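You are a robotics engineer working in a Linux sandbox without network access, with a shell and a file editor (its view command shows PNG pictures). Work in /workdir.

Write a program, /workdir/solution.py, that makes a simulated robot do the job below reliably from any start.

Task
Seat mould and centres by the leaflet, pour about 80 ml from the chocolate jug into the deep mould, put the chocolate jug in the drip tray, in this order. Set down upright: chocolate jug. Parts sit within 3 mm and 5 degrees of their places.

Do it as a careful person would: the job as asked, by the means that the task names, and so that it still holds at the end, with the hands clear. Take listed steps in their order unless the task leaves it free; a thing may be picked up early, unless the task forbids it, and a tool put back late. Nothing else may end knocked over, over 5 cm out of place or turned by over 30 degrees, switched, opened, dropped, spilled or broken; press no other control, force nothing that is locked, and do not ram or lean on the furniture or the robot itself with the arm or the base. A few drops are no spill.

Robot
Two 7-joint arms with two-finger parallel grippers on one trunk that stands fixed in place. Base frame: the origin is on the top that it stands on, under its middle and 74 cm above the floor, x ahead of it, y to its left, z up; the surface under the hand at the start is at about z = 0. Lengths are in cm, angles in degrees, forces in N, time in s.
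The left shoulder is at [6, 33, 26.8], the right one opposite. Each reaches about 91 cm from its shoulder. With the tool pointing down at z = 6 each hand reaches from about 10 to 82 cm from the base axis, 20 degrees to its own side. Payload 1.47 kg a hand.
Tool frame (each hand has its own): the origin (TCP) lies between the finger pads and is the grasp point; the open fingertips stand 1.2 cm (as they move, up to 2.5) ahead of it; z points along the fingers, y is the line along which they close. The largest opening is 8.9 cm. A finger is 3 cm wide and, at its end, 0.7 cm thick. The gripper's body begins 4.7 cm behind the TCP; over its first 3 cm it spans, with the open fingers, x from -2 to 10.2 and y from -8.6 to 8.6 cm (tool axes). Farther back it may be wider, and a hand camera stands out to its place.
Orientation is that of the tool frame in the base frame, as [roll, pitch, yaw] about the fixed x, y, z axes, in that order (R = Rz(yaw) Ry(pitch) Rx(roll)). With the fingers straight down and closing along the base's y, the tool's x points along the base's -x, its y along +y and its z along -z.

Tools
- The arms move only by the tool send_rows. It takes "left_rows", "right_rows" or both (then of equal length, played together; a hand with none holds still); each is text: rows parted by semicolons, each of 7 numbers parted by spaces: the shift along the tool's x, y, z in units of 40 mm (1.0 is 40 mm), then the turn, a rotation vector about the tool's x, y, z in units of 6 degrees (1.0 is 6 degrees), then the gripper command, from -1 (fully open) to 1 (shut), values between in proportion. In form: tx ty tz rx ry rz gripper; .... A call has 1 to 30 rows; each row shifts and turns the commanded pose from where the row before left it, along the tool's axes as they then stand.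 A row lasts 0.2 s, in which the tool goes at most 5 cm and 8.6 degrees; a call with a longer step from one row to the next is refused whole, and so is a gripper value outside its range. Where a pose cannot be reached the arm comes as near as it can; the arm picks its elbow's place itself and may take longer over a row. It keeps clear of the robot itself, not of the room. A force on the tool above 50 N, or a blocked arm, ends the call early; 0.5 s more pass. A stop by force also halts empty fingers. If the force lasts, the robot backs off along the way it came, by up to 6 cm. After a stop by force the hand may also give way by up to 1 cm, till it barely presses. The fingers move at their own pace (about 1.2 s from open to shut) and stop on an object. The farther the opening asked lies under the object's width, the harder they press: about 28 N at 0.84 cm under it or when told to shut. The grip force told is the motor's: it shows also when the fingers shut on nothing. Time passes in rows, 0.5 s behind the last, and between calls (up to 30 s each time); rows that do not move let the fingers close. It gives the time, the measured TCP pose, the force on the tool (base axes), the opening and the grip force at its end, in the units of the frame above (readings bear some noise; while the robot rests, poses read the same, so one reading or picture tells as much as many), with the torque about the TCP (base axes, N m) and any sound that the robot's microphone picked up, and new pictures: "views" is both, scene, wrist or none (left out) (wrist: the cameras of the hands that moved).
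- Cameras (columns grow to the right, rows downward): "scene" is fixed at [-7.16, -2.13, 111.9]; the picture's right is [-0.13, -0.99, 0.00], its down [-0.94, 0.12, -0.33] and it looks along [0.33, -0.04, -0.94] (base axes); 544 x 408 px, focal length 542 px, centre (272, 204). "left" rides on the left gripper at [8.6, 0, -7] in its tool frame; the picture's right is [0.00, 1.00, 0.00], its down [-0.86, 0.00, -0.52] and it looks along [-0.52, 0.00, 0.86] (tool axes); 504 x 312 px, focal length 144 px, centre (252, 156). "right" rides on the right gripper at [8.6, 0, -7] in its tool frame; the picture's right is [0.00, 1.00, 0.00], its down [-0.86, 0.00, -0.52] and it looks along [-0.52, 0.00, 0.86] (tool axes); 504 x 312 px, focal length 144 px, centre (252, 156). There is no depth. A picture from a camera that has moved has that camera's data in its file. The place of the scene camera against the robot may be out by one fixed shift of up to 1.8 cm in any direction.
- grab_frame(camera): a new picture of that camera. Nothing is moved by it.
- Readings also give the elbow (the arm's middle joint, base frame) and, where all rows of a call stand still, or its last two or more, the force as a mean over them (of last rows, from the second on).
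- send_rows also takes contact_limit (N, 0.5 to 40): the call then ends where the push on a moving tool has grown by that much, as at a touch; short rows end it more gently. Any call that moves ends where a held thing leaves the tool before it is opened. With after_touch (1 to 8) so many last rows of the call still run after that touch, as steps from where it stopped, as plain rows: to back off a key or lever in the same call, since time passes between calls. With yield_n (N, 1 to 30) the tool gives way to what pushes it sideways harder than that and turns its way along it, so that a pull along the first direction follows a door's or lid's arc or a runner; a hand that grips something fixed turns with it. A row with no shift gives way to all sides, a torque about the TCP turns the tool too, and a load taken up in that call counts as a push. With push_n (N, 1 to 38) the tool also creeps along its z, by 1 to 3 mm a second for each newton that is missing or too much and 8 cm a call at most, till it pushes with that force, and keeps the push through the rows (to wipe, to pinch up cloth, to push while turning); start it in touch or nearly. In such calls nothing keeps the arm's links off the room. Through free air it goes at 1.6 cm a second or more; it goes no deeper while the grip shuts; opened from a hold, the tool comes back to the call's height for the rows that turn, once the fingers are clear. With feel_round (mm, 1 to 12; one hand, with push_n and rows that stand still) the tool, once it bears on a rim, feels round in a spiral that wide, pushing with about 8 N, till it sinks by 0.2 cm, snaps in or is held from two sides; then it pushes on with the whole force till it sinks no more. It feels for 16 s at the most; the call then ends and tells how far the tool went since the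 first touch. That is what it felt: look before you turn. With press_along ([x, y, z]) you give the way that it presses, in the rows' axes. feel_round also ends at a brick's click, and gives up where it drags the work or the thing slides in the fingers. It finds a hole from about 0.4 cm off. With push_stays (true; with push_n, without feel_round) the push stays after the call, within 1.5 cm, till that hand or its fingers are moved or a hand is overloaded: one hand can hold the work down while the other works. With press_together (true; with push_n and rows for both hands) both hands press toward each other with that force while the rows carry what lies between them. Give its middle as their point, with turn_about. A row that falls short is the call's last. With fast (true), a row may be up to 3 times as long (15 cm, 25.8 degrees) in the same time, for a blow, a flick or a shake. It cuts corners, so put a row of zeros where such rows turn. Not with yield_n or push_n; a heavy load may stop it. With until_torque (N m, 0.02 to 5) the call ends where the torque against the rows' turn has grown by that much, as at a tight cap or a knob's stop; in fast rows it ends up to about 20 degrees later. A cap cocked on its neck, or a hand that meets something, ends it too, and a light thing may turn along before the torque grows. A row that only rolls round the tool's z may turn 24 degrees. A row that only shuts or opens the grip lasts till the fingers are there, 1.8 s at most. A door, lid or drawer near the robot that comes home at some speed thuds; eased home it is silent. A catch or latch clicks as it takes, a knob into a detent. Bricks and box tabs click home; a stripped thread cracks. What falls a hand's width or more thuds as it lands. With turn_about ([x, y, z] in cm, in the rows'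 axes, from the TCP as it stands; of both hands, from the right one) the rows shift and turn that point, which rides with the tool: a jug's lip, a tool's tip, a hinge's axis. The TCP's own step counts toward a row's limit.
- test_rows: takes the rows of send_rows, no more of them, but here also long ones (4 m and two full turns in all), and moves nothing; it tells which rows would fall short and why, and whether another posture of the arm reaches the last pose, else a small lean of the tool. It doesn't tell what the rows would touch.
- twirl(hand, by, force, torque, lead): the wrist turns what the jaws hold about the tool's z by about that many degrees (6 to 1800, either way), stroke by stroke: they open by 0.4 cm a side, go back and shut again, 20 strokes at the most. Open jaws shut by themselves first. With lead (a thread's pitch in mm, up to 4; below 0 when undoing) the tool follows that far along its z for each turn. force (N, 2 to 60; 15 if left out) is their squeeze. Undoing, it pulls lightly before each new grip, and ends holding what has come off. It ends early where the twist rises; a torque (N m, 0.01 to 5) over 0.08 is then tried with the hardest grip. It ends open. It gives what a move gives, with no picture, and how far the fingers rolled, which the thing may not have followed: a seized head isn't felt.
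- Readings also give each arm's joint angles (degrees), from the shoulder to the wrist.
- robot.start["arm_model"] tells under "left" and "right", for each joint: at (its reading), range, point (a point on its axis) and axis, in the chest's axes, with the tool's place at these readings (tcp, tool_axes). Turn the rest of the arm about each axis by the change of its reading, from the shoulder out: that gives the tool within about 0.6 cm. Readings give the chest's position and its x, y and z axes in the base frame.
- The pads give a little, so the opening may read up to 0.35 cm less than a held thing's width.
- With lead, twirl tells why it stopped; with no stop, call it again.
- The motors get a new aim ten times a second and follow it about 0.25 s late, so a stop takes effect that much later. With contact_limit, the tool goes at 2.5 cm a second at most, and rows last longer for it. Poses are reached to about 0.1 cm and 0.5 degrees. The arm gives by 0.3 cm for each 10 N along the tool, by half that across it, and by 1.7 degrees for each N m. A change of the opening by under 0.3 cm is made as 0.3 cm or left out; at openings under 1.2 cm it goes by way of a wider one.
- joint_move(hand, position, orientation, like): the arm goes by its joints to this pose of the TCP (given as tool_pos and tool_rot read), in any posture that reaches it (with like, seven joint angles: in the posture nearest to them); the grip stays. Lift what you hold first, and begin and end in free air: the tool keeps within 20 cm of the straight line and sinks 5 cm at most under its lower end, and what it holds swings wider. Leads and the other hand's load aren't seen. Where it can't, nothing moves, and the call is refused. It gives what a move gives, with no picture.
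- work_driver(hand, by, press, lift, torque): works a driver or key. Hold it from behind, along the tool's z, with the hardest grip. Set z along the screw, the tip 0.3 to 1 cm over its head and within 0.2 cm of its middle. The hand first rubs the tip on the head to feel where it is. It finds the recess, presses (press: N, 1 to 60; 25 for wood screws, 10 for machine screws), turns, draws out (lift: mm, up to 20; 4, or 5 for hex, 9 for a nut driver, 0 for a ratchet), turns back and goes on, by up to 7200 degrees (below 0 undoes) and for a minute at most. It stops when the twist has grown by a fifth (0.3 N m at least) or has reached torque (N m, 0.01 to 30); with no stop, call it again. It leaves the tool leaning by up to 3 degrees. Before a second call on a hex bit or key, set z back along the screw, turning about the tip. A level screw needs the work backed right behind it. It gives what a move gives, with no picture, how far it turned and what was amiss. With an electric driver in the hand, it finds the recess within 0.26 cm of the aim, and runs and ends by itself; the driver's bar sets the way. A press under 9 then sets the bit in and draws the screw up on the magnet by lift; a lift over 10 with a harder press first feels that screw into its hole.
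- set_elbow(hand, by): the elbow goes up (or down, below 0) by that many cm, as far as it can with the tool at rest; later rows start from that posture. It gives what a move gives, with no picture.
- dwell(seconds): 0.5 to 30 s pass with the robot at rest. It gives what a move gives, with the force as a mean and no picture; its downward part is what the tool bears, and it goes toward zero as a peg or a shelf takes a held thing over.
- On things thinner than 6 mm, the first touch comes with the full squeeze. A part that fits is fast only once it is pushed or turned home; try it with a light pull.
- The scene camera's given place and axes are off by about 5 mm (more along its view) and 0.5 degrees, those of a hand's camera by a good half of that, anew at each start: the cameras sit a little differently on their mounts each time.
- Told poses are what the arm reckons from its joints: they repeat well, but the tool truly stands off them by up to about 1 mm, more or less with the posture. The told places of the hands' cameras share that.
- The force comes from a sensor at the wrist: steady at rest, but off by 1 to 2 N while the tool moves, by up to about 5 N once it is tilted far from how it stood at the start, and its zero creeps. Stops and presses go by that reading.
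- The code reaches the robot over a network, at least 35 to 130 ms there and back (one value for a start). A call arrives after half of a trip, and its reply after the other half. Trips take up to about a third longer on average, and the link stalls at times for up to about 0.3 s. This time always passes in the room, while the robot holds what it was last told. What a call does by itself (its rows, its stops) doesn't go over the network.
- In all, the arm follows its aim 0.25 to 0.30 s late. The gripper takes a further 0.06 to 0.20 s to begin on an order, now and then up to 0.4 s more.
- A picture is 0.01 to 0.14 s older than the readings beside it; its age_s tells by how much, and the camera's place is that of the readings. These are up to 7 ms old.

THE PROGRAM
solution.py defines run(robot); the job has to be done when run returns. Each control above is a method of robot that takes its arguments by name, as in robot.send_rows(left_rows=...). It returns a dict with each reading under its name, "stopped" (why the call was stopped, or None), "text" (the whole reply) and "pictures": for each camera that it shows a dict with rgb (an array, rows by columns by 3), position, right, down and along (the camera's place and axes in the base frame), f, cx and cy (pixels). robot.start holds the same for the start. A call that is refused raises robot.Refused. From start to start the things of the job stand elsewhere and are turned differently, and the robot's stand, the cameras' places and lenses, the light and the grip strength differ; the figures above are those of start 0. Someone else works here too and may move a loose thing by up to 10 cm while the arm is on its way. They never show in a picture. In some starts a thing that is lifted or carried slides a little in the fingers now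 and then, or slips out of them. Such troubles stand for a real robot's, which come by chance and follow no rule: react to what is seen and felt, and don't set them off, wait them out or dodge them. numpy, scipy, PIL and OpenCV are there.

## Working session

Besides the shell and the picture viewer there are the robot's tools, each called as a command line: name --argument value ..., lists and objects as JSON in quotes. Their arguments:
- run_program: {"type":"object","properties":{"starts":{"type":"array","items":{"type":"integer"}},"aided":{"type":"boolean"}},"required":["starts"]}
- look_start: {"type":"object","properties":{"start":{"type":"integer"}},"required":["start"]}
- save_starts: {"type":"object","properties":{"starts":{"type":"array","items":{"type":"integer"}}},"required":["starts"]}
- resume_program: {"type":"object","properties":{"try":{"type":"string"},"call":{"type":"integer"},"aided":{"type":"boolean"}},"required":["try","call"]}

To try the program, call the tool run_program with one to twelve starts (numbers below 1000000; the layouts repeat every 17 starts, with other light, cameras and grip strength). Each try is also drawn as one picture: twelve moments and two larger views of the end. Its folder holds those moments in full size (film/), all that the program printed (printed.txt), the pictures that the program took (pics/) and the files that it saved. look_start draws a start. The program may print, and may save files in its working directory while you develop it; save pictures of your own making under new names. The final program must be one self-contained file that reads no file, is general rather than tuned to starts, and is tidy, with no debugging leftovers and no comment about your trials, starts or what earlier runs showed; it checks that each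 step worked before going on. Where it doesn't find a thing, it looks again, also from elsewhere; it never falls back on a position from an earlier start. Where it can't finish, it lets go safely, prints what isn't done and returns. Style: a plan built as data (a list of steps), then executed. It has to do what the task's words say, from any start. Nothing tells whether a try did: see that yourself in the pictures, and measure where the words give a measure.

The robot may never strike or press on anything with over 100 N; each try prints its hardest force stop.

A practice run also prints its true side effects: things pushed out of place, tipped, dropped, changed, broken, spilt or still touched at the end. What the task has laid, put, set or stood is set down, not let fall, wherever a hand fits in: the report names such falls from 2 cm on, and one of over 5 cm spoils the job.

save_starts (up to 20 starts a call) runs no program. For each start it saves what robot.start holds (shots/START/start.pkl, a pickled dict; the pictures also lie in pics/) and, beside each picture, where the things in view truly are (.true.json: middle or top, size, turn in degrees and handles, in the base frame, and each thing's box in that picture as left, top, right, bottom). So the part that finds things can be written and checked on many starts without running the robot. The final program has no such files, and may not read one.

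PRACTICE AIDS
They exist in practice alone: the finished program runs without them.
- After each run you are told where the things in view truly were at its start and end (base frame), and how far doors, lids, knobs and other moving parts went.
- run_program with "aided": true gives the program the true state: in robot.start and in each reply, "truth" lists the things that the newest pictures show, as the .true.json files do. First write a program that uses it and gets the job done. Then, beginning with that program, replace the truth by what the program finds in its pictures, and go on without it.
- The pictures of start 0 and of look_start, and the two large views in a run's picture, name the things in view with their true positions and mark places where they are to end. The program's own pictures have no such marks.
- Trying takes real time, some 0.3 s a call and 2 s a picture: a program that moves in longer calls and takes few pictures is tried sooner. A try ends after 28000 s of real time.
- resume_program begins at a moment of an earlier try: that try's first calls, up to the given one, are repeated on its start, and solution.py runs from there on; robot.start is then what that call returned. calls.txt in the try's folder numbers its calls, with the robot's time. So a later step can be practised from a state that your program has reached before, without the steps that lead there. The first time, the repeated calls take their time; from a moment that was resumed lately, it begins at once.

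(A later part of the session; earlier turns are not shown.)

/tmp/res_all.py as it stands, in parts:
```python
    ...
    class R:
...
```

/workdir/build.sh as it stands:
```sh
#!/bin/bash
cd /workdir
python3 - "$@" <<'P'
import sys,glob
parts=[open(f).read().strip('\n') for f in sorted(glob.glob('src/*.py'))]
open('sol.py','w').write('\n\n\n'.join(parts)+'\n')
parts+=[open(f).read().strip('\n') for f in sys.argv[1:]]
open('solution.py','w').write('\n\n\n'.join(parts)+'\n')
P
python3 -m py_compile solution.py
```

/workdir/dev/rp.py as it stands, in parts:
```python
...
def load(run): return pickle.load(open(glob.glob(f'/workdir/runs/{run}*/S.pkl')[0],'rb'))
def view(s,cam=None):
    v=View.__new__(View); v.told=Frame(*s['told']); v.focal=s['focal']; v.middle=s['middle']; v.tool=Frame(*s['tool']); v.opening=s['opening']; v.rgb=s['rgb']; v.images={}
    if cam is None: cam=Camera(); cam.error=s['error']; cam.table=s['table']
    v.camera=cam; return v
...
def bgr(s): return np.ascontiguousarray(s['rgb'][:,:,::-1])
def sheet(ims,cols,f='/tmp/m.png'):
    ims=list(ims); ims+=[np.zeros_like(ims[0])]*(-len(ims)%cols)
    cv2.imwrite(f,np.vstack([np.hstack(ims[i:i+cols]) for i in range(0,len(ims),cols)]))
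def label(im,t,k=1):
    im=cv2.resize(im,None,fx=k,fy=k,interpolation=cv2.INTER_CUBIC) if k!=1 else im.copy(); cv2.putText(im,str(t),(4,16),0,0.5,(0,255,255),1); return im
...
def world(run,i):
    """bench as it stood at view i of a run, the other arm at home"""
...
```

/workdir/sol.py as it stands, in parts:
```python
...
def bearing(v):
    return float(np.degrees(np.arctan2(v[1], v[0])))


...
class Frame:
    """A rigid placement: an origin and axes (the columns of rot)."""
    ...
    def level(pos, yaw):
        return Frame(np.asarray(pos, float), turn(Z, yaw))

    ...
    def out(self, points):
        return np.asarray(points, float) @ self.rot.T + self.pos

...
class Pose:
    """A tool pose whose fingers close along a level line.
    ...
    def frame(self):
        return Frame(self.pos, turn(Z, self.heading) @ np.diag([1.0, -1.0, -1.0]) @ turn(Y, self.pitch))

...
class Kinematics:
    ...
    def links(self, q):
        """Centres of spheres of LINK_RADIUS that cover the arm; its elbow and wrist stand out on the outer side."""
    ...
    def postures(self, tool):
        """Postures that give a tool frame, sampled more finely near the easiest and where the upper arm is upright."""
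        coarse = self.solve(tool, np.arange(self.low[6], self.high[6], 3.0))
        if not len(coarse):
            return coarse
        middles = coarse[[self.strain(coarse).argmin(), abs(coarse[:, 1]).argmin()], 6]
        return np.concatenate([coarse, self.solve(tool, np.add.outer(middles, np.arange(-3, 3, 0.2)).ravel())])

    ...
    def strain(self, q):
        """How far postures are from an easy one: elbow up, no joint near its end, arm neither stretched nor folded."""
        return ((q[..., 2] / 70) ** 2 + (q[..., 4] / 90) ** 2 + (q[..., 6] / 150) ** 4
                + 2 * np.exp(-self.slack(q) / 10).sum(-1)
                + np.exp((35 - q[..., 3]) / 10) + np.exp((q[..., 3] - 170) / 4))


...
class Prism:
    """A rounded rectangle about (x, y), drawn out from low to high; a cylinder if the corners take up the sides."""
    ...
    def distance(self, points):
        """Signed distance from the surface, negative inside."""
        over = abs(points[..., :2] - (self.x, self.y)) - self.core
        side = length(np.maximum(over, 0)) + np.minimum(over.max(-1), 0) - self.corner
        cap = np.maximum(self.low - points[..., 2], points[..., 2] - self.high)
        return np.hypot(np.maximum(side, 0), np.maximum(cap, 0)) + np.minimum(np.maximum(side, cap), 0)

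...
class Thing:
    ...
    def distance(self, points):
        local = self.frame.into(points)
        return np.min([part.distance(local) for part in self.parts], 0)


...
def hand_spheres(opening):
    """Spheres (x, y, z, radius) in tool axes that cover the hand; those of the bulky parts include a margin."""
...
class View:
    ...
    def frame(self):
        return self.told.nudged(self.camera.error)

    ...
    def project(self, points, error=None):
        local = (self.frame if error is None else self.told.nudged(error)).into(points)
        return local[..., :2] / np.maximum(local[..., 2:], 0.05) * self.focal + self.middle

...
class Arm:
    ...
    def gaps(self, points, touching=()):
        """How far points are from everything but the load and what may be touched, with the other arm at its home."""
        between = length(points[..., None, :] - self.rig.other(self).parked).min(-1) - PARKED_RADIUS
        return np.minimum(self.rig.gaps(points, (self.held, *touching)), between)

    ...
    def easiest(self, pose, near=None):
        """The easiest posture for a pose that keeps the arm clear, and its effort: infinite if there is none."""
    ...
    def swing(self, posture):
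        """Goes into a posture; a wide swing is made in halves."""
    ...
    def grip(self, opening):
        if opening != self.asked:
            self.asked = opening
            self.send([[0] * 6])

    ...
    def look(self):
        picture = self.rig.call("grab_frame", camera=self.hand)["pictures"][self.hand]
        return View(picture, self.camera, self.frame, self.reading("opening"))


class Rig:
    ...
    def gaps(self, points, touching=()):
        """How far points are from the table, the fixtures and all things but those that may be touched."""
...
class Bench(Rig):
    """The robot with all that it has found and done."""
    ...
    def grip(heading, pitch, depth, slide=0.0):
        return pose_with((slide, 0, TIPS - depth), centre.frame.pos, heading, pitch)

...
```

```bash
cd /workdir && awk '/STEP seat a marshmallow centre in row 3, place 1/{p=1} /STEP seat a biscuit/{p=0} p' runs/041_start356/log.txt | grep -v "look [0-9]" | cut -c1-175 | sed 's/stopped in row/@/' | head -150
```

```text
 217.9 STEP seat a marshmallow centre in row 3, place 1 (call 138)
 221.6   #139 joint r [24.92 36.55  9.65] h75 p10 q[74, 52, 1, 65, -1, 54, 1] o2.69 g0.2 F[0.3, -1.9, 0.4]   
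 221.6     fit standing centre [41] s0.54/24 [26.35 43.53  1.  ] y0.0 t0.0 moved[0.03 0.01 0.  ] true [26.3 43.4  1. ] y-171.0 t90 d[0.05 0.13]
 225.3   #141 joint r [25.75 34.13  5.67] h86 p30 q[64, 43, 11, 98, 6, 11, -22] o2.69 g0.1 F[0.0, -3.7, 0.1]   
 227.1   #143 joint r [26.78 32.   14.91] h92 p38 q[50, 31, 24, 107, 16, 10, -40] o2.69 g0.0 F[0.8, -4.8, 0.2]   
 228.4   #144 joint r [27.84 29.85  8.01] h96 p45 q[28, 46, 43, 114, -7, -6, -38] o2.69 g0.0 F[0.2, -5.5, -0.4]   
 228.4     studied marshmallow [26.28 43.48  1.  ] tilt 90 axis 101 true [26.3 43.4  1. ] y-171.0 t90 d[-0.02  0.08] 12
 232.8   #146 joint r [54.03  0.58 18.74] h55 p19 q[15, 13, 20, 115, -3, 33, -20] o2.69 g0.2 F[0.0, -1.7, 0.5]   
 234.4   #147 joint r [ 47.98 -33.06  36.96] h-0 p10 q[-2, -20, 2, 116, 1, 73, -1] o2.69 g0.0 F[-0.5, -0.3, 0.8]   
 236.4   #148 joint l [26.03 44.37  7.04] h101 p-10 q[-52, -29, 20, 171, 27, 44, 45] o3.4 g0.1 F[-0.2, 0.1, 0.3]   
 236.4     fit centre [44] s0.76/52 [26.25 43.27  1.  ] y101.0 t90.0 moved[-0.03 -0.21  0.  ] true [26.3 43.4  1. ] y-171.0 t90 d[-0.05 -0.13]
 240.7   #150 send_ l [26.12 44.28  3.06] h101 p-10 q o3.4 g0.1 F[-0.3, -0.2, 0.1]   play<feel<pick_centre
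 240.7     fit centre [45] s0.77/49 [26.2  43.22  1.  ] y101.0 t90.0 moved[-0.05 -0.05  0.  ] true [26.3 43.4  1. ] y-171.0 t90 d[-0.1  -0.18]
 242.1   #152 send_ l [26.12 44.29  3.06] h101 p-10 q o2.01 g0.1 F[-0.1, -0.2, 0.2]   grip<pinch<g
 243.2   #153 dwell l [26.12 44.29  3.06] h101 p-10 q o2.01 g0.5 F[-0.2, -0.1, 0.1]   
 244.3   #154 dwell l [26.12 44.29  3.06] h101 p-10 q o2.01 g1.3 F[0.0, -0.1, 0.1]   
 244.3     pinch marshmallow 1.97 1.3
 246.2   #155 send_ l [26.16 44.25  7.28] h101 p-10 q o2.01 g0.2 F[0.0, 0.0, 0.0]   play<follow<line
 247.3   #156 dwell l [26.16 44.24  7.27] h101 p-10 q o2.01 g0.6 F[0.0, -0.1, -0.1]   
 248.4   #157 dwell l [26.16 44.24  7.27] h101 p-10 q o2.01 g0.7 F[-0.2, -0.2, 0.0]   
 259.2   #158 send_ l [43.88 52.6   6.92] h53 p66 q o2.01 g0.3 F[-0.1, -0.5, 0.5]   play<follow<<lambda>
 260.3   #159 dwell l [43.89 52.6   6.96] h53 p66 q o2.01 g0.3 F[0.0, -0.4, 0.4]   
 261.4   #160 dwell l [43.88 52.6   6.95] h53 p66 q o2.01 g0.5 F[0.0, -0.6, 0.5]   
 262.6   #161 dwell l [43.89 52.6   6.95] h53 p66 q o2.01 g0.7 F[-0.1, -0.4, 0.5]   
 266.1   #162 send_ l [44.01 52.67  3.57] h53 p66 q o2.01 g0.4 F[0.3, -0.5, 2.1] @ 14 (left hand): TOUCH  play<feel<lower
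 266.1 SETBACK the marshmallow did not come to rest where it should
 267.2   #163 dwell l [44.   52.67  3.56] h53 p66 q o2.01 g0.4 F[0.0, -0.3, 2.4]   
 268.3   #164 dwell l [44.   52.67  3.56] h53 p66 q o2.01 g0.4 F[0.2, -0.5, 2.3]   
 269.6   #165 send_ l [43.97 52.64  4.51] h53 p66 q o2.01 g0.0 F[-0.3, -0.5, 0.3]   play<follow<line
 273.5   #166 send_ l [26.14 44.33  7.25] h101 p-10 q o2.01 g0.2 F[-0.1, 0.0, -0.3]   play<follow<<lambda>
 274.6   #167 dwell l [26.16 44.35  7.25] h101 p-10 q o2.01 g0.0 F[-0.1, -0.2, -0.1]   
 275.7   #168 dwell l [26.16 44.35  7.25] h101 p-10 q o2.01 g0.6 F[-0.2, -0.3, -0.1]   
 276.8   #169 dwell l [26.16 44.35  7.25] h101 p-10 q o2.01 g0.7 F[-0.2, -0.3, -0.1]   
 281.1   #170 send_ l [26.06 44.31  3.05] h101 p-10 q o2.01 g0.3 F[-0.2, -0.3, 0.5]   play<feel<lower
 282.4   #171 send_ l [26.06 44.32  3.04] h101 p-10 q o3.4 g0.0 F[-0.1, -0.1, 0.0]   grip<let_go<set_down
 284.4   #172 send_ l [26.02 44.26  8.03] h101 p-10 q o3.4 g0.1 F[-0.3, 0.0, -0.1]   play<follow<line
 288.6   #173 joint l [24.14 50.2   9.62] h-73 p10 q[-17, -33, -37, 166, -14, 48, -112] o3.4 g0.1 F[-0.4, -0.1, -0.1]   
 288.6     fit standing centre [46] s0.56/24 [26.28 43.45  1.  ] y0.0 t0.0 moved[0.04 0.01 0.  ] true [26.3 43.5  1. ] y-169.0 t90 d[-0.02 -0.05]
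 292.3   #175 joint l [48.05 32.94 37.04] h-0 p10 q[-7, -19, 5, 116, 2, 74, -2] o3.4 g0.1 F[-0.1, -0.2, 0.2]   
 294.8   #176 joint r [53.99  0.46 18.32] h56 p18 q[16, 14, 19, 115, -2, 34, -21] o2.69 g0.1 F[-0.3, -1.4, 0.2]   
 296.5   #177 joint r [27.99 29.81  7.97] h97 p45 q[27, 47, 44, 114, -8, -6, -38] o2.69 g0.0 F[0.6, -5.3, 0.5]   
 298.6   #179 joint r [26.95 31.93 15.02] h92 p38 q[48, 31, 26, 107, 14, 10, -39] o2.69 g0.1 F[0.3, -4.3, 0.4]   
 299.9   #180 joint r [25.77 34.03  5.65] h87 p30 q[64, 43, 11, 98, 9, 11, -26] o2.69 g0.0 F[0.1, -4.0, 0.7]   
 299.9     studied marshmallow [26.28 43.47  1.  ] tilt 90 axis 102 true [26.3 43.5  1. ] y-169.0 t90 d[-0.02 -0.03] 12
 303.1   #182 send_ l [48.01 32.99 37.  ] h-0 p10 q o2.72 g0.0 F[-0.2, -0.1, 0.1]   grip<pick_centre<restage
 305.4   #183 joint r [53.35  4.09 24.09] h47 p20 q[33, 12, 4, 107, 4, 42, -13] o2.69 g0.0 F[-0.2, -1.2, 0.7]   
 307.0   #184 joint r [ 48.03 -33.02  37.03] h0 p10 q[2, -19, -1, 116, 0, 73, 0] o2.69 g0.1 F[-0.3, 0.0, 0.6]   
 309.2   #185 joint l [26.06 44.36  6.87] h102 p-10 q[-62, -31, 32, 171, 36, 47, 40] o2.72 g0.0 F[-0.1, 0.0, 0.1]   
 309.2     fit centre [49] s0.75/52 [26.25 43.33  1.  ] y102.3 t90.0 moved[-0.03 -0.14  0.  ] true [26.3 43.5  1. ] y-169.0 t90 d[-0.05 -0.17]
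 313.4   #187 send_ l [26.04 44.25  2.85] h102 p-10 q o2.72 g0.1 F[-0.4, -0.1, 0.2]   play<feel<pick_centre
 313.4     fit centre [50] s0.71/25 [26.25 43.23  1.  ] y102.3 t90.0 moved[ 0.  -0.1  0. ] true [26.3 43.5  1. ] y-169.0 t90 d[-0.05 -0.27]
 314.6   #189 send_ l [26.04 44.26  2.85] h102 p-10 q o2.04 g0.1 F[-0.4, -0.1, 0.1]   grip<pinch<g
 315.7   #190 dwell l [26.04 44.26  2.85] h102 p-10 q o2.04 g0.2 F[-0.3, -0.2, 0.2]   
 316.8   #191 dwell l [26.04 44.26  2.85] h102 p-10 q o2.04 g0.2 F[-0.4, -0.1, 0.2]   
 317.9   #192 dwell l [26.04 44.26  2.85] h102 p-10 q o2.04 g0.5 F[-0.5, -0.1, 0.2]   
 319.1   #193 dwell l [26.04 44.26  2.85] h102 p-10 q o2.04 g0.9 F[-0.3, -0.1, 0.2]   
 319.1     pinch marshmallow 1.97 0.9
 321.0   #194 send_ l [26.03 44.27  7.05] h102 p-10 q o2.04 g0.0 F[-0.6, 0.1, -0.2]   play<follow<line
 322.1   #195 dwell l [26.03 44.26  7.04] h102 p-10 q o2.04 g0.5 F[-0.4, 0.1, -0.2]   
 323.3   #196 dwell l [26.04 44.27  7.04] h102 p-10 q o2.04 g0.1 F[-0.5, 0.0, -0.2]   
 324.4   #197 dwell l [26.03 44.27  7.04] h102 p-10 q o2.04 g0.1 F[-0.4, 0.0, -0.1]   
 324.4 SETBACK the marshmallow is not in the left hand
 325.5   #198 dwell l [26.04 44.27  7.04] h102 p-10 q o2.04 g0.7 F[-0.4, -0.2, -0.3]   
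 326.6   #199 dwell l [26.04 44.27  7.04] h102 p-10 q o2.04 g0.1 F[-0.6, -0.1, -0.3]   
 327.8   #200 dwell l [26.04 44.27  7.04] h102 p-10 q o2.04 g0.4 F[-0.7, 0.0, -0.3]   
 328.8   #201 send_ l [26.04 44.27  7.04] h102 p-10 q o2.04 g0.7 F[-0.5, 0.0, -0.2]   play<follow<<lambda>
 330.0   #202 dwell l [26.03 44.27  7.04] h102 p-10 q o2.04 g0.4 F[-0.5, 0.0, -0.3]   
 331.1   #203 dwell l [26.03 44.27  7.04] h102 p-10 q o2.04 g1.1 F[-0.5, 0.1, -0.2]   
 335.4   #204 send_ l [26.06 44.28  2.89] h102 p-10 q o2.04 g0.4 F[-0.3, 0.1, 0.2]   play<feel<lower
 336.6   #205 send_ l [26.06 44.28  2.89] h102 p-10 q o3.43 g0.1 F[-0.4, -0.1, 0.0]   grip<let_go<set_down
 338.9   #206 send_ l [26.06 44.2   8.89] h102 p-10 q o3.43 g0.0 F[-0.4, 0.2, 0.0]   play<follow<line
 343.0   #207 joint l [24.13 50.22  9.69] h-73 p10 q[-23, -31, -30, 166, -8, 48, -115] o3.43 g0.1 F[-0.2, -0.4, 0.3]   
 343.0     fit standing centre [51] s0.57/24 [26.22 43.36  1.  ] y0.0 t0.0 moved[0.04 0.01 0.  ] true [26.2 43.4  1. ] y-168.0 t90 d[ 0.02 -0.04]
 346.8   #209 joint l [48.04 32.92 37.07] h-0 p10 q[-7, -19, 6, 115, 2, 74, -2] o3.43 g0.0 F[-0.2, 0.0, 0.0]   
 349.2   #210 joint r [53.67  0.7  18.08] h57 p18 q[14, 14, 22, 115, -4, 34, -20] o2.69 g0.1 F[-0.2, -1.1, 0.3]   
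 350.8   #211 joint r [28.13 29.73  7.99] h98 p45 q[26, 47, 44, 114, -7, -5, -40] o2.69 g0.0 F[0.4, -5.2, -0.5]   
 353.1   #213 joint r [26.87 31.81 14.93] h93 p38 q[49, 31, 25, 107, 17, 11, -42] o2.69 g0.1 F[-0.2, -4.6, -0.3]   
 354.2   #214 joint r [25.87 33.96  5.68] h88 p30 q[64, 42, 10, 98, 11, 11, -28] o2.69 g0.0 F[0.5, -3.7, 0.2]   
 354.2     studied marshmallow [26.2  43.37  1.  ] tilt 90 axis 102 true [26.2 43.4  1. ] y-168.0 t90 d[ 0.   -0.03] 12
 358.6   #216 joint r [53.19  4.15 24.02] h48 p20 q[34, 12, 4, 107, 5, 42, -14] o2.69 g0.0 F[0.0, -1.8, 0.1]   
 360.8   #217 joint r [ 48.01 -32.94  37.01] h0 p10 q[2, -19, -2, 116, 0, 74, 0] o2.69 g0.0 F[-0.7, -0.4, 0.7]   
 363.6   #218 joint l [26.1  44.28  7.05] h102 p-10 q[-62, -32, 32, 171, 35, 47, 40] o3.43 g0.1 F[-0.1, 0.0, -0.1]   
 363.6     fit centre [54] s0.79/52 [26.17 43.22  1.  ] y102.1 t90.0 moved[-0.04 -0.16  0.  ] true [26.2 43.4  1. ] y-168.0 t90 d[-0.03 -0.18]
 367.9   #220 send_ l [25.94 44.24  3.09] h102 p-10 q o3.43 g0.0 F[-0.2, 0.0, 0.0]   play<feel<pick_centre
 367.9     fit centre [55] s0.76/51 [26.15 43.14  1.  ] y102.1 t90.0 moved[-0.01 -0.08  0.  ] true [26.2 43.4  1. ] y-168.0 t90 d[-0.05 -0.26]
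 370.1   #222 send_ l [25.93 44.26  3.1 ] h102 p-10 q o1.97 g0.8 F[0.0, -0.1, 0.3]   grip<pinch<g
 371.2   #223 dwell l [25.93 44.26  3.1 ] h102 p-10 q o1.97 g1.2 F[-0.2, 0.0, 0.5]   
 371.2     pinch marshmallow 1.97 1.2
 373.1   #224 send_ l [25.82 44.2   7.23] h102 p-10 q o1.97 g0.6 F[0.1, 0.0, 0.0]   play<follow<line
 374.2   #225 dwell l [25.83 44.2   7.22] h102 p-10 q o1.97 g1.1 F[0.0, 0.0, 0.0]   
 385.4   #226 send_ l [43.95 52.61  6.99] h54 p66 q o1.97 g0.7 F[-0.4, -0.2, 0.6]   play<follow<<lambda>
 386.5   #227 dwell l [43.95 52.61  7.  ] h54 p66 q o1.97 g0.9 F[-0.2, -0.2, 0.8]   
 390.0   #228 send_ l [43.96 52.61  3.55] h53 p66 q o1.97 g0.6 F[0.2, 0.0, 2.2] @ 14 (left hand): TOUCH  play<feel<lower
 390.0 SETBACK the marshmallow did not come to rest where it should
 391.1   #229 dwell l [43.95 52.61  3.54] h53 p66 q o1.97 g1.0 F[0.3, 0.0, 2.3]   
 392.4   #230 send_ l [43.94 52.59  4.55] h53 p66 q o1.97 g1.1 F[-0.2, -0.5, 0.8]   play<follow<line
 396.5   #231 send_ l [25.95 44.29  7.31] h102 p-10 q o1.97 g0.9 F[-0.5, -0.1, 0.1]   play<follow<<lambda>
 400.8   #232 send_ l [25.91 44.26  3.07] h102 p-10 q o1.97 g1.1 F[-0.2, 0.1, 0.2]   play<feel<lower
 402.1   #233 send_ l [25.91 44.26  3.06] h102 p-10 q o3.37 g0.1 F[-0.3, -0.1, 0.0]   grip<let_go<set_down
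 404.2   #234 send_ l [25.92 44.34  8.11] h102 p-10 q o3.37 g0.1 F[-0.4, -0.2, 0.1]   play<follow<line
 408.5   #235 joint l [24.03 50.16  9.59] h-73 p10 q[-17, -33, -37, 166, -14, 48, -112] o3.37 g0.1 F[-0.2, -0.1, 0.3]   
 408.5     fit standing centre [56] s0.58/24 [25.98 43.37  1.  ] y0.0 t0.0 moved[0.02 0.02 0.  ] true [25.9 43.4  1. ] y-168.0 t90 d[ 0.08 -0.03]
 412.1   #237 joint l [48.03 32.97 37.01] h-0 p10 q[-6, -19, 5, 116, 2, 74, -2] o3.37 g0.1 F[-0.5, 0.0, 0.1]   
 414.5   #238 joint r [53.77  0.7  18.  ] h57 p18 q[15, 14, 21, 114, -4, 34, -20] o2.69 g0.0 F[0.0, -1.5, 0.7]   
 416.9   #239 joint r [27.96 29.74  8.01] h98 p45 q[26, 47, 45, 114, -7, -5, -41] o2.69 g0.1 F[0.4, -5.2, 0.0]   
 419.2   #241 joint r [26.86 31.79 14.98] h93 p37 q[48, 31, 26, 107, 17, 11, -42] o2.69 g0.0 F[-0.1, -4.6, 0.0]   
 420.5   #242 joint r [25.64 33.97  5.64] h88 p30 q[64, 42, 11, 98, 10, 11, -28] o2.69 g0.2 F[0.6, -3.7, 0.0]   
 420.5     studied marshmallow [25.95 43.4   1.  ] tilt 90 axis 102 true [25.9 43.4  1. ] y-168.0 t90 d[ 0.05 -0.  ] 12
 423.4   #244 send_ l [48.05 33.01 37.02] h0 p10 q o2.69 g0.0 F[-0.4, -0.3, 0.1]   grip<pick_centre<restage
 425.8   #245 joint r [53.2   4.16 24.06] h48 p20 q[33, 12, 4, 107, 5, 42, -14] o2.69 g0.1 F[0.2, -2.1, 0.5]   
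 427.4   #246 joint r [ 47.98 -33.04  36.97] h-0 p10 q[2, -19, -2, 116, 0, 74, 0] o2.69 g0.1 F[-0.5, 0.1, 0.4]   
 428.7   #247 joint l [48.02 33.06 36.99] h0 p10 q[-1, -19, 1, 116, 0, 74, 0] o2.65 g0.1 F[-0.5, -0.2, 0.2]   
 431.5   #248 joint l [25.83 44.28  6.87] h102 p-10 q[-64, -32, 33, 171, 36, 48, 39] o2.69 g0.0 F[-0.3, 0.0, 0.1]   
 431.5     fit centre [59] s0.73/52 [25.92 43.24  1.  ] y102.4 t90.0 moved[-0.03 -0.16  0.  ] true [25.9 43.4  1. ] y-168.0 t90 d[ 0.02 -0.16]
 435.7   #250 send_ l [25.64 44.15  2.9 ] h102 p-10 q o2.65 g0.0 F[-0.2, -0.2, 0.2]   play<feel<pick_centre
 435.7     fit centre [60] s0.72/25 [25.95 43.15  1.  ] y102.4 t90.0 moved[ 0.03 -0.09  0.  ] true [25.9 43.4  1. ] y-168.0 t90 d[ 0.05 -0.25]
 437.7   #252 send_ l [25.64 44.16  2.9 ] h102 p-10 q o2.01 g1.1 F[-0.4, -0.1, 0.2]   grip<pinch<g
 438.8   #253 dwell l [25.64 44.16  2.9 ] h102 p-10 q o2.01 g0.7 F[-0.2, -0.2, 0.2]   
 440.0   #254 dwell l [25.64 44.16  2.9 ] h102 p-10 q o2.01 g0.2 F[-0.2, -0.2, 0.2]   
 441.1   #255 dwell l [25.64 44.16  2.9 ] h102 p-10 q o2.01 g0.8 F[-0.3, -0.2, 0.3]   
 441.1     pinch marshmallow 1.97 0.8
 443.0   #256 send_ l [25.61 44.17  7.03] h102 p-10 q o2.01 g0.9 F[-0.3, -0.4, 0.0]   play<follow<line
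 450.0   #257 send_ l [44.12 52.84  6.77] h54 p66 q o2.01 g1.1 F[-0.1, -0.3, 0.8]   play<follow<<lambda>
 453.3   #258 send_ l [44.   52.75  3.5 ] h53 p66 q o2.01 g0.4 F[0.0, -0.6, 1.7] @ 14 (left hand): TOUCH  play<feel<lower
 453.3 SETBACK the marshmallow did not come to rest where it should
 454.4   #259 dwell l [43.99 52.75  3.5 ] h53 p66 q o2.01 g0.4 F[0.0, -0.6, 1.7]   
 455.6   #260 dwell l [43.99 52.75  3.5 ] h53 p66 q o2.01 g0.9 F[-0.2, -0.5, 1.8]   
 456.9   #261 send_ l [43.97 52.73  4.56] h53 p66 q o2.01 g0.7 F[-0.4, -0.4, 0.6]   play<follow<line
 461.1   #262 send_ l [25.64 44.13  7.09] h102 p-10 q o2.01 g0.2 F[-0.3, 0.0, -0.2]   play<follow<<lambda>
 462.1   #263 dwell l [25.66 44.14  7.09] h102 p-10 q o2.01 g0.7 F[-0.3, -0.2, 0.1]   
 463.2   #264 dwell l [25.66 44.14  7.09] h102 p-10 q o2.01 g1.0 F[-0.3, -0.1, 0.2]   
 467.5   #265 send_ l [25.65 44.12  2.82] h102 p-10 q o2.01 g0.1 F[0.0, 0.0, 0.4]   play<feel<lower
 468.8   #266 send_ l [25.65 44.11  2.81] h102 p-10 q o3.37 g0.0 F[0.0, 0.0, 0.1]   grip<let_go<set_down
 471.0   #267 send_ l [25.67 44.17  8.84] h102 p-10 q o3.37 g0.1 F[-0.4, -0.2, 0.1]   play<follow<line
 475.3   #268 joint l [23.76 50.11  9.58] h-73 p10 q[-15, -35, -40, 166, -18, 49, -109] o3.37 g0.1 F[-0.2, -0.1, 0.1]   
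 475.3     fit standing centre [61] s0.58/24 [25.7  43.28  1.  ] y0.0 t0.0 moved[0.07 0.   0.  ] true [25.6 43.3  1. ] y-168.0 t90 d[ 0.1  -0.02]
 478.8   #270 joint l [48.   32.93 36.98] h0 p10 q[-6, -19, 5, 116, 2, 73, -2] o3.37 g0.0 F[-0.2, -0.3, 0.2]   
 481.8   #271 joint r [53.29  4.   23.97] h54 p19 q[28, 13, 8, 105, 6, 45, -21] o2.69 g0.1 F[0.2, -1.8, 0.5]   
 484.1   #272 joint r [26.91 33.89  5.62] h97 p30 q[57, 44, 17, 96, 12, 15, -42] o2.69 g0.1 F[0.5, -4.3, 0.4]   
 486.4   #274 joint r [25.2  33.85  5.71] h87 p30 q[66, 42, 9, 99, 13, 10, -28] o2.69 g0.0 F[0.4, -4.1, -0.2]   
 486.4     studied marshmallow [25.64 43.28  1.  ] tilt 90 axis 102 true [25.6 43.3  1. ] y-168.0 t90 d[ 0.04 -0.02] 12
 489.6   #276 send_ l [48.   32.97 36.95] h0 p10 q o2.69 g0.1 F[-0.2, 0.2, 0.1]   grip<pick_centre<restage
 491.9   #277 joint r [36.58  0.42 25.02] h54 p20 q[48, -17, -1, 138, 4, 40, -10] o2.69 g0.0 F[0.0, -1.9, 0.1]   
 494.3   #278 joint r [ 47.99 -32.83  36.98] h-0 p10 q[6, -20, -5, 116, -2, 73, 2] o2.69 g0.1 F[-0.2, -0.1, 0.2]   
 496.3   #279 joint l [26.12 43.42  6.94] h12 p-15 q[-24, -19, -1, 164, -5, 50, -9] o2.69 g0.1 F[-0.1, 0.0, -0.1]   
 496.3     fit centre [64] s0.84/40 [25.44 43.28  1.  ] y102.0 t90.0 moved[-0.2  0.   0. ] true [25.6 43.3  1. ] y-168.0 t90 d[-0.16 -0.02]
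 500.5   #281 send_ l [25.94 43.35  2.96] h12 p-15 q o2.69 g0.0 F[-0.2, 0.2, -0.1]   play<feel<pick_centre
 500.5     fit centre [65] s0.79/19 [25.45 43.36  1.  ] y102.0 t90.0 moved[0.02 0.08 0.  ] true [25.6 43.3  1. ] y-168.0 t90 d[-0.15  0.06]
 501.8   #283 send_ l [25.95 43.35  2.97] h12 p-15 q o2.01 g0.0 F[-0.3, 0.0, 0.3]   grip<pinch<g
 502.9   #284 dwell l [25.95 43.35  2.97] h12 p-15 q o2.01 g0.3 F[-0.2, 0.2, 0.0]   
```

```bash
cd /workdir && ./py - <<'E'
from rp import *
S=load('041_start356')
s=S[45]; print(s['top'][0],bearing(s['top'][1][:,0]),s['top'][2:], s['walls'])
print([(t[0],t[1]) for t in s['things']])
ims=[]
for i in (0,2,44,46):
    im=bgr(S[i]); v=view(S[i])
    for p in ([45.3,54.4,0],): cv2.circle(im,tuple(v.project(np.array(p)).round().astype(int)),4,(255,0,0),1)
    ims.append(label(im,i))
sheet(ims,2)
b,a,s=world('041_start356',45)
P=Pose(np.array([44.0,52.67,3.57]),53,66); sp=hand_spheres(2.0); X_=P.frame.out(sp[:,:3])
for t in b.things+b.fixtures:
    g=t.distance(X_)-sp[:,3]
    if g.min()<3: print(t.name,t.frame.pos,g.min(),sp[g.argmin()])
g=X_[:,2]-sp[:,3]; print(g.min(),sp[g.argmin()])
q,e=a.easiest(P); print(q,e); L=a.model.links(q[None])[0]; print(np.c_[L,a.gaps(L)-5])
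E
```

```text
[33.83  0.56  0.  ] 89.67811584472656 (np.float64(139.25625610351562), np.float64(88.91155242919922)) [(array([ 33.43, -70.26,   0.  ]), array([[-0.01,  1.  ,  0.  ],
       [-1.  , -0.01,  0.  ],
       [ 0.  ,  0.  ,  1.  ]])), (array([79.49,  0.31,  0.  ]), array([[ 1.  ,  0.01,  0.  ],
       [-0.01,  1.  ,  0.  ],
       [ 0.  ,  0.  ,  1.  ]]))]
[('leaflet', array([56., -6.,  0.])), ('carrier', array([28.09, -3.98,  0.  ])), ('board', array([31.5 , 30.61,  0.  ])), ('tray', array([ 23., -38.,   0.])), ('mould', array([27.98, -4.04,  0.55])), ('jug', array([ 20. , -24.5,   0. ])), ('rest', array([ 41., -32.,   0.])), ('marzipan', array([37.27, 44.41,  1.  ])), ('marzipan', array([44.9 , 25.92,  1.  ])), ('marzipan', array([49.63, 24.86,  1.  ])), ('marzipan', array([40.59,  9.1 ,  1.  ])), ('marshmallow', array([26.25, 43.27,  1.  ])), ('marshmallow', array([25.69, -4.18,  1.9 ])), ('marshmallow', array([30.23, -3.85,  1.9 ])), ('biscuit', array([44.36,  3.44,  1.  ])), ('marshmallow', array([21.38, -8.07,  1.9 ])), ('biscuit', array([31.8 , 28.06,  1.8 ])), ('biscuit', array([31.28, 33.21,  1.8 ])), ('biscuit', array([30.62, 38.14,  1.8 ]))]
marzipan [37.27 44.41  1.  ] 1.981870826149497 [  0.   -2.5 -10.5   4. ]
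1.166570740123566 [-1.5   1.    2.54  0.  ]
[ 52.27  66.38 -42.76 158.19  37.41 -49.17  59.  ] 0.8613627899185434
[[22.44 11.76 38.55 17.62]
 [26.2  12.71 35.02 18.61]
 [29.51 18.03 39.99 19.03]
 [33.78 22.7  30.55 19.41]
 [28.85 23.98 21.22 13.85]
 [25.65 33.29 19.15  9.44]
 [23.17 40.55 14.33  7.79]
 [24.28 37.31 10.02  3.99]]
```

View /tmp/m.png

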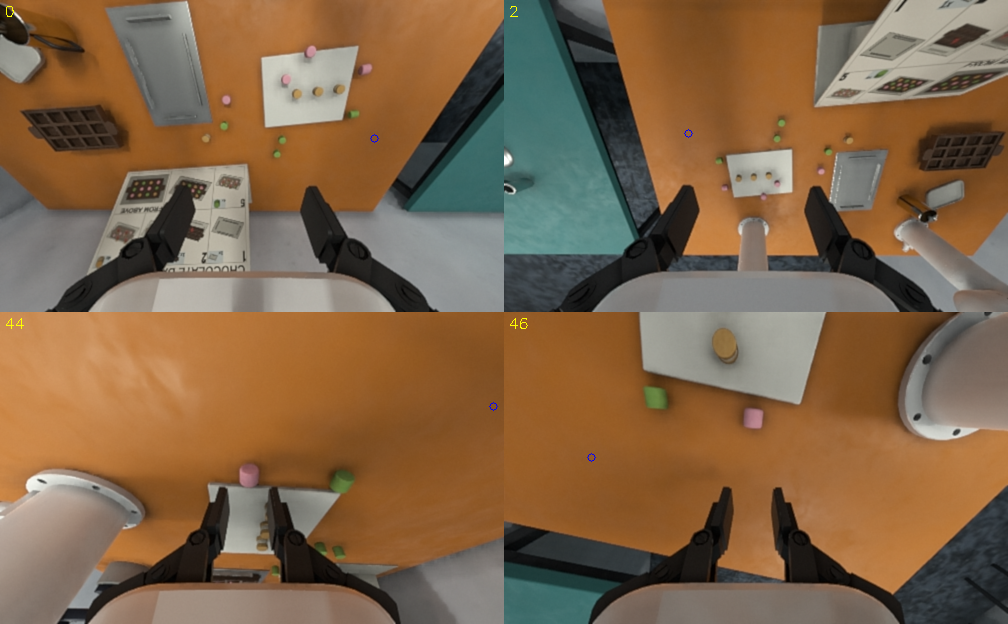

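```bash
cd /workdir && grep "p6[4-7] .*feel<lower" runs/0{26,29,3*,4*}_*/log.txt | sed 's/stopped in row/@/; s/runs.//; s/.log.txt//' | awk '{print $1,$5,$6,$7,$8,$9,$10,$11,$(NF-1)}' | cut -c1-110 | awk 'NR%3==0 || /356/' | head -50; grep "366\|STEP seat a bisc" runs/041_start356/log.txt | head -0; ls start0/pics shots/0/pics
```

```text
029_start207: r [ 58.73 -21.96 2.65] h37 p66 -0.1]
029_start208: l [46.46 56.83 2.51] h5 p66 q 0.3]
029_start211: r [ 64.59 -36.53 2.64] h22 p66 -0.1]
036_start204: l [52.5 44.62 2.62] h14 p66 q -1.8]
036_start206: l [52.78 22.01 2.57] h-39 p66 q -0.4]
036_start220: l [41.2 55.64 3.11] h59 p66 q TOUCH
038_start309: r [ 61.79 -21.77 2.57] h37 p66 -1.4]
038_start310: l [43.7 59.08 2.53] h35 p66 q 1.4]
040_start306: r [30.06 22.44 2.59] h92 p66 q -0.1]
041_start342: r [ 49.38 -47.47 2.68] h-18 p66 -0.9]
041_start350: l [46.53 53.29 2.63] h27 p66 q 0.1]
041_start356: l [44.01 52.67 3.57] h53 p66 q TOUCH
041_start356: l [43.96 52.61 3.55] h53 p66 q TOUCH
041_start356: l [44. 52.75 3.5 ] h53 p66 TOUCH
041_start356: l [49.46 51.1 2.61] h-3 p66 q 1.5]
041_start356: l [43.44 53.9 2.72] h3 p66 q 0.9]
shots/0/pics:
000_left.json
000_left.png
000_left.true.json
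000_right.json
000_right.png
000_right.true.json
000_scene.json
000_scene.png
000_scene.true.json

start0/pics:
000_left.json
000_left.png
000_right.json
000_right.png
000_scene.json
000_scene.png
```

```bash
cd /workdir && awk '/STEP seat a marshmallow centre in row 3, place 1/{p=1} /STEP seat a biscuit/{p=0} p' runs/041_start356/log.txt | grep -v "look [0-9]\|dwell" | cut -c1-150 | sed 's/stopped in row/@/' | sed -n '118,160p'; ls runs/041_start356/film
```

```text
 515.0   #294 send_ l [25.93 43.38  7.22] h12 p-15 q o2.01 g0.6 F[-0.1, 0.1, -0.2]   play<follow<<lambda>
 521.5   #297 send_ l [25.96 43.39  2.87] h12 p-15 q o2.01 g0.5 F[-0.1, 0.1, 0.1]   play<feel<lower
 522.8   #298 send_ l [25.95 43.39  2.87] h12 p-15 q o3.4 g0.1 F[-0.1, 0.3, 0.1]   grip<let_go<set_down
 525.0   #299 send_ l [25.98 43.35  8.9 ] h12 p-15 q o3.4 g0.1 F[0.0, 0.1, 0.0]   play<follow<line
 528.2   #300 joint l [23.21 50.16  9.48] h-72 p10 q[-23, -33, -32, 167, -12, 48, -114] o3.4 g0.1 F[-0.3, 0.0, 0.1]   
 528.2     fit standing centre [66] s0.56/24 [25.62 43.28  1.  ] y0.0 t0.0 moved[ 0.01 -0.    0.  ] true [25.6 43.3  1. ] y-168.0 t90 d[ 0.02 -0.02]
 531.7   #302 joint l [47.99 32.99 36.99] h0 p10 q[-6, -19, 4, 116, 2, 73, -1] o3.4 g0.0 F[-0.4, 0.0, 0.1]   
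 534.9   #303 joint r [53.52  0.74 18.07] h56 p18 q[16, 14, 19, 115, -5, 34, -19] o2.69 g0.0 F[-0.2, -1.2, 0.3]   
 537.3   #304 joint r [27.5  29.62  7.97] h98 p45 q[26, 47, 44, 114, -10, -6, -37] o2.69 g0.1 F[0.4, -5.5, -0.3]   
 539.5   #306 joint r [26.48 31.77 15.09] h93 p37 q[48, 31, 27, 108, 14, 11, -40] o2.69 g0.1 F[0.3, -4.4, 0.6]   
 540.6   #307 joint r [25.35 33.81  5.63] h88 p30 q[64, 42, 11, 99, 8, 11, -26] o2.69 g0.0 F[0.6, -3.9, -0.4]   
 540.6     studied marshmallow [25.64 43.35  1.  ] tilt 90 axis 103 true [25.6 43.3  1. ] y-168.0 t90 d[0.04 0.05] 12
 543.8   #309 send_ l [47.99 33.01 37.01] h0 p10 q o2.69 g0.1 F[-0.2, -0.1, 0.3]   grip<pick_centre<restage
 546.6   #310 joint r [53.06  4.18 24.02] h47 p19 q[33, 12, 5, 107, 4, 42, -13] o2.69 g0.1 F[0.3, -1.5, 0.5]   
 548.9   #311 joint r [ 48.04 -32.94  37.01] h-0 p10 q[2, -19, -1, 116, 0, 73, 0] o2.69 g0.0 F[0.5, 0.4, 0.6]   
 550.7   #312 joint l [26.19 43.47  7.46] h13 p-15 q[-24, -20, -1, 163, -4, 51, -9] o2.69 g0.0 F[0.3, 0.2, -0.4]   
 550.7     fit centre [69] s0.85/40 [25.49 43.3   1.  ] y102.9 t90.0 moved[-0.15 -0.05  0.  ] true [25.6 43.3  1. ] y-168.0 t90 d[-0.11  0.  ]
 555.1   #314 send_ l [26.2  43.52  3.4 ] h13 p-15 q o2.69 g0.0 F[-0.2, -0.1, 0.0]   play<feel<pick_centre
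 555.1     fit centre [70] s0.82/19 [25.56 43.28  1.  ] y102.9 t90.0 moved[ 0.07 -0.02  0.  ] true [25.6 43.3  1. ] y-168.0 t90 d[-0.04 -0.02]
 556.3   #316 send_ l [26.21 43.52  3.41] h13 p-15 q o2.01 g0.0 F[-0.2, -0.1, 0.2]   grip<pinch<g
 561.8   #321 send_ l [26.21 43.52  3.4 ] h13 p-15 q o2.69 g0.1 F[-0.2, -0.2, 0.1]   grip<pinch<g
 562.9   #322 send_ l [26.21 43.52  3.41] h13 p-15 q o1.97 g0.6 F[-0.4, -0.2, 0.5]   grip<pinch<g
 564.0     pinch marshmallow 1.92 1.2
 565.9   #324 send_ l [26.18 43.45  7.65] h13 p-15 q o1.97 g1.4 F[-0.1, 0.2, -0.3]   play<follow<line
 568.0   #325 send_ l [33.54 51.4   7.63] h34 p-15 q o1.97 g0.8 F[-0.2, 0.0, 0.0]   play<follow<<lambda>
 572.2   #326 send_ l [33.5  51.38  3.55] h34 p-15 q o1.97 g1.2 F[0.0, -0.1, 0.1]   play<feel<lower
 573.5   #327 send_ l [33.5  51.38  3.55] h34 p-15 q o3.43 g0.1 F[-0.1, -0.2, 0.0]   grip<let_go<set_down
 575.5   #328 send_ l [33.49 51.34  8.5 ] h34 p-15 q o3.43 g0.0 F[0.0, 0.0, 0.0]   play<follow<line
 578.2   #329 joint l [26.33 54.16  9.76] h-26 p10 q[-40, -24, -12, 164, 8, 37, -84] o3.43 g0.1 F[-0.3, -0.2, -0.1]   
 578.2     fit standing centre [71] s0.55/24 [33.01 51.02  1.  ] y0.0 t0.0 moved[0.02 0.02 0.  ] true [33. 51.  1.] y-146.0 t90 d[0.01 0.02]
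 580.1   #331 joint l [26.33 54.14 15.04] h-26 p10 q[-46, -32, -6, 160, 9, 50, -83] o3.43 g0.1 F[-0.3, -0.3, 0.3]   
 585.5   #332 joint l [40.35 39.37 14.98] h122 p45 q[20, 6, -10, 128, -31, 81, 147] o3.43 g0.1 F[-0.1, 0.0, 0.1]   
 586.7   #333 joint l [40.41 39.41  8.03] h123 p45 q[32, 16, -24, 130, -28, 69, 148] o3.43 g0.1 F[0.2, 0.0, 0.2]   
 588.1   #335 joint l [40.39 39.44 11.02] h122 p45 q[26, 11, -17, 130, -30, 74, 148] o3.43 g0.2 F[0.4, 0.1, -0.3]   
 594.1   #336 joint l [24.6  55.38 10.99] h-27 p30 q[-38, -25, -32, 163, 26, 44, -114] o3.43 g0.0 F[-0.3, -0.7, 0.2]   
 595.4   #337 joint l [24.63 55.38  5.59] h-28 p30 q[-55, -9, -12, 162, 47, 40, -134] o3.43 g0.2 F[-0.3, -0.8, 0.6]   
 595.4     studied marshmallow [32.99 51.02  1.  ] tilt 90 axis 127 true [33. 51.  1.] y-146.0 t90 d[-0.01  0.02] 12
 595.4     seat_miss inf [ -2.21 -50.93  -0.9 ]
 598.7   #339 joint l [27.29 59.03 13.94] h-27 p33 q[-54, -24, -12, 162, 47, 40, -134] o3.43 g0.1 F[-0.2, -0.6, 0.4]   
 600.5   #340 joint l [36.87 52.62 16.1 ] h-53 p2 q[-30, -25, -3, 158, -2, 32, -85] o3.43 g0.0 F[-0.1, -0.4, 0.2]   
 601.7   #341 joint l [33.31 50.5   6.99] h-53 p0 q[-29, -10, -4, 158, -1, 32, -85] o3.43 g0.1 F[-0.3, -0.4, -0.1]   
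 601.7     fit centre [74] s0.93/52 [33.01 51.1   1.  ] y126.9 t90.0 moved[0.02 0.08 0.  ] true [33. 51.  1.] y-146.0 t90 d[0.01 0.1 ]
 605.9   #343 send_ l [33.44 50.64  3.04] h-53 p-0 q o3.43 g0.0 F[0.0, -0.3, 0.1]   play<feel<pick_centre
00_0s.png
01_44s.png
02_87s.png
03_146s.png
04_204s.png
05_289s.png
06_409s.png
07_561s.png
08_738s.png
09_913s.png
10_1069s.png
11_1204s.png
```

```bash
cd /workdir && cat > dev/handpics.py <<'E'
def run(robot):
    b=Bench(robot); L,R=b.arms
    b.table=Thing('table',Frame.level([34,0,0],0),(Prism(88.,139.,-1.,0.),))
    out=[]
    def jm(a,P):
        q,e=a.easiest(P)
        if q is None:
            qs=a.model.postures(P.frame); q=qs[a.model.strain(qs).argmin()]
        a.swing(q)
    jm(R,R.home)
    L.grip(2.0)
    jm(R,Pose(np.array([38.,-22,26]),90,62))
    for h in (0,45,90,180,-90):
        try:
            jm(L,Pose(np.array([38.,8,24]),h,0))
        except Exception as e: print(h,e); continue
        v=R.look(); out.append(dict(rgb=v.rgb,told=(v.told.pos,v.told.rot),focal=v.focal,middle=v.middle,tool=(v.tool.pos,v.tool.rot),opening=v.opening,error=np.zeros(6),table=None,other=(L.frame.pos,L.frame.rot),h=h))
    import pickle; pickle.dump(out,open('S.pkl','wb'))
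E
./build.sh dev/handpics.py
```

```text
(no output)
```

run_program --starts '[356]' --aided true

```text
start 356: the program ran to its end; ended at 26 s after 13 calls; force stops 0; side effects: none; picture: runs/042_start356/film.png
truly, at the start (base frame, cm): steel carrier middle [28.1, -4.0, 0.7], turned 4.0 degrees; deep mould middle [41.4, -31.9, 3.0], turned -86.0 degrees; marshmallow centre middle [26.3, 43.4, 1.0], turned -171.0 degrees; biscuit centre middle [30.5, 38.3, 1.8], turned -83.0 degrees; marzipan centre middle [36.8, 44.7, 1.0], turned -168.0 degrees; biscuit centre middle [31.1, 33.1, 1.8], turned -83.0 degrees; marzipan centre middle [44.7, 25.9, 1.0], turned 6.0 degrees; marshmallow centre middle [23.1, 29.4, 1.8], turned -100.0 degrees; marshmallow centre middle [28.5, 24.8, 1.8], turned 109.0 degrees; marzipan centre middle [49.5, 24.8, 1.0], turned -153.0 degrees; biscuit centre middle [31.7, 27.9, 1.8], turned -83.0 degrees; marzipan centre middle [40.5, 8.8, 1.0], turned 99.0 degrees; biscuit centre middle [44.4, 3.1, 1.0], turned -147.0 degrees; marshmallow centre middle [33.4, 10.0, 1.0], turned -96.0 degrees; chocolate jug middle [21.5, -23.4, 4.3], turned 59.0 degrees; drip tray top [23.5, -38.7, 0.4], turned -61.0 degrees
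truly, at the end (base frame, cm): steel carrier middle [28.1, -4.0, 0.7], turned 4.0 degrees; deep mould middle [41.4, -31.9, 3.0], turned -86.0 degrees; marshmallow centre middle [26.3, 43.4, 1.0], turned -171.0 degrees; biscuit centre middle [30.5, 38.3, 1.8], turned -83.0 degrees; marzipan centre middle [36.8, 44.7, 1.0], turned -168.0 degrees; biscuit centre middle [31.1, 33.1, 1.8], turned -83.0 degrees; marzipan centre middle [44.7, 25.9, 1.0], turned 6.0 degrees; marshmallow centre middle [23.1, 29.4, 1.8], turned -100.0 degrees; marshmallow centre middle [28.5, 24.8, 1.8], turned 109.0 degrees; marzipan centre middle [49.5, 24.8, 1.0], turned -153.0 degrees; biscuit centre middle [31.7, 27.9, 1.8], turned -83.0 degrees; marzipan centre middle [40.5, 8.8, 1.0], turned 99.0 degrees; biscuit centre middle [44.4, 3.1, 1.0], turned -147.0 degrees; marshmallow centre middle [33.4, 10.0, 1.0], turned -96.0 degrees; chocolate jug middle [21.5, -23.4, 4.3], turned 59.0 degrees; drip tray top [23.5, -38.7, 0.4], turned -61.0 degrees
```

```bash
cd /workdir && ./py - <<'E'
from rp import *
S=load('042_start356'); ims=[]
for s in S:
    v=view(s); F=Frame(*s['other']); k=4
    u,w=v.project(F.out([1,0,-10])).round().astype(int); a,b=55,85
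    im=cv2.copyMakeBorder(bgr(s),200,200,200,200,0)[w+200-b:w+200+b,u+200-a:u+200+a]; im=np.clip((im/255.)**0.7*255,0,255).astype(np.uint8)
    im=cv2.resize(im,None,fx=k,fy=k,interpolation=cv2.INTER_CUBIC)
    P=lambda p:tuple(((v.project(F.out(p))-(u-a,w-b)+0.5)*k-0.5).round().astype(int))
    if s['h'] in (0,180):
        for x in (-6,-4,-2,0,4,8):
            for z in (0,-4,-8,-12,-16,-20): cv2.circle(im,P([x,0,z]),2,(0,255,0) if x else (0,0,255),-1)
    else:
        for y in (-8,-4,0,4,8):
            for z in (0,-4,-8,-12,-16,-20): cv2.circle(im,P([0,y,z]),2,(0,255,0) if y else (0,0,255),-1)
    ims.append(label(im,s['h']))
sheet(ims,len(ims))
E
```

```text
(no output)
```

View /tmp/m.png

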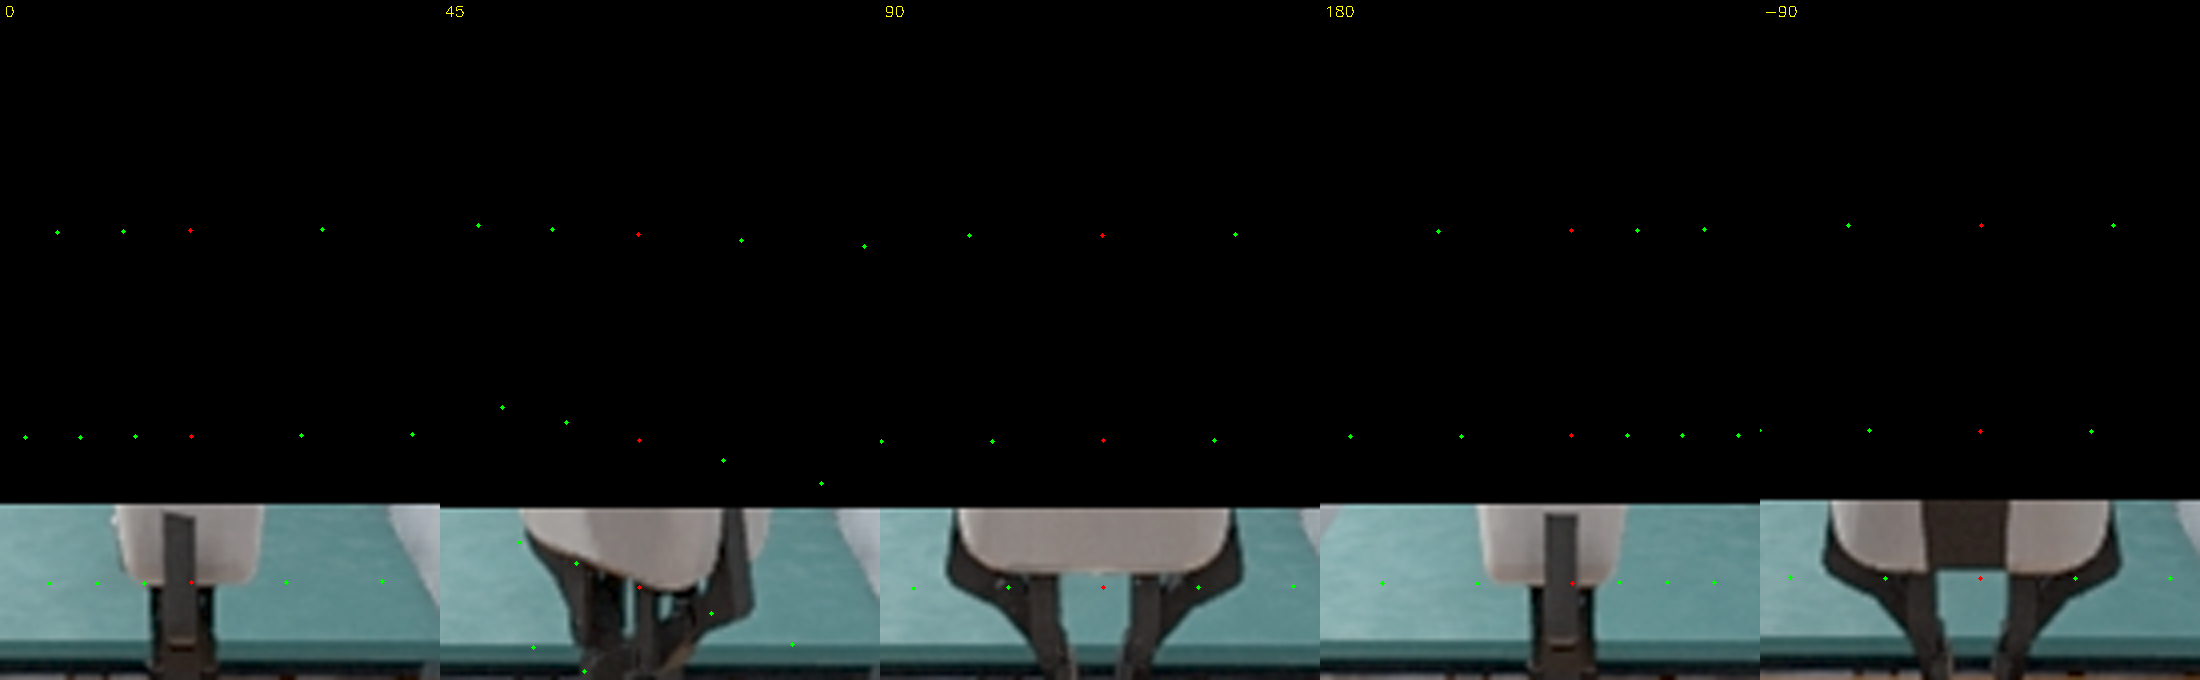

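```bash
cd /workdir && sed -i 's/Pose(np.array(\[38.,-22,26\]),90,62)/Pose(np.array([38.,-16,24]),90,100)/; s/Pose(np.array(\[38.,8,24\]),h,0)/Pose(np.array([38.,8,18]),h,0)/; s/(0,45,90,180,-90)/(0,90,180,-90)/' dev/handpics.py && ./build.sh dev/handpics.py
```

```text
(no output)
```

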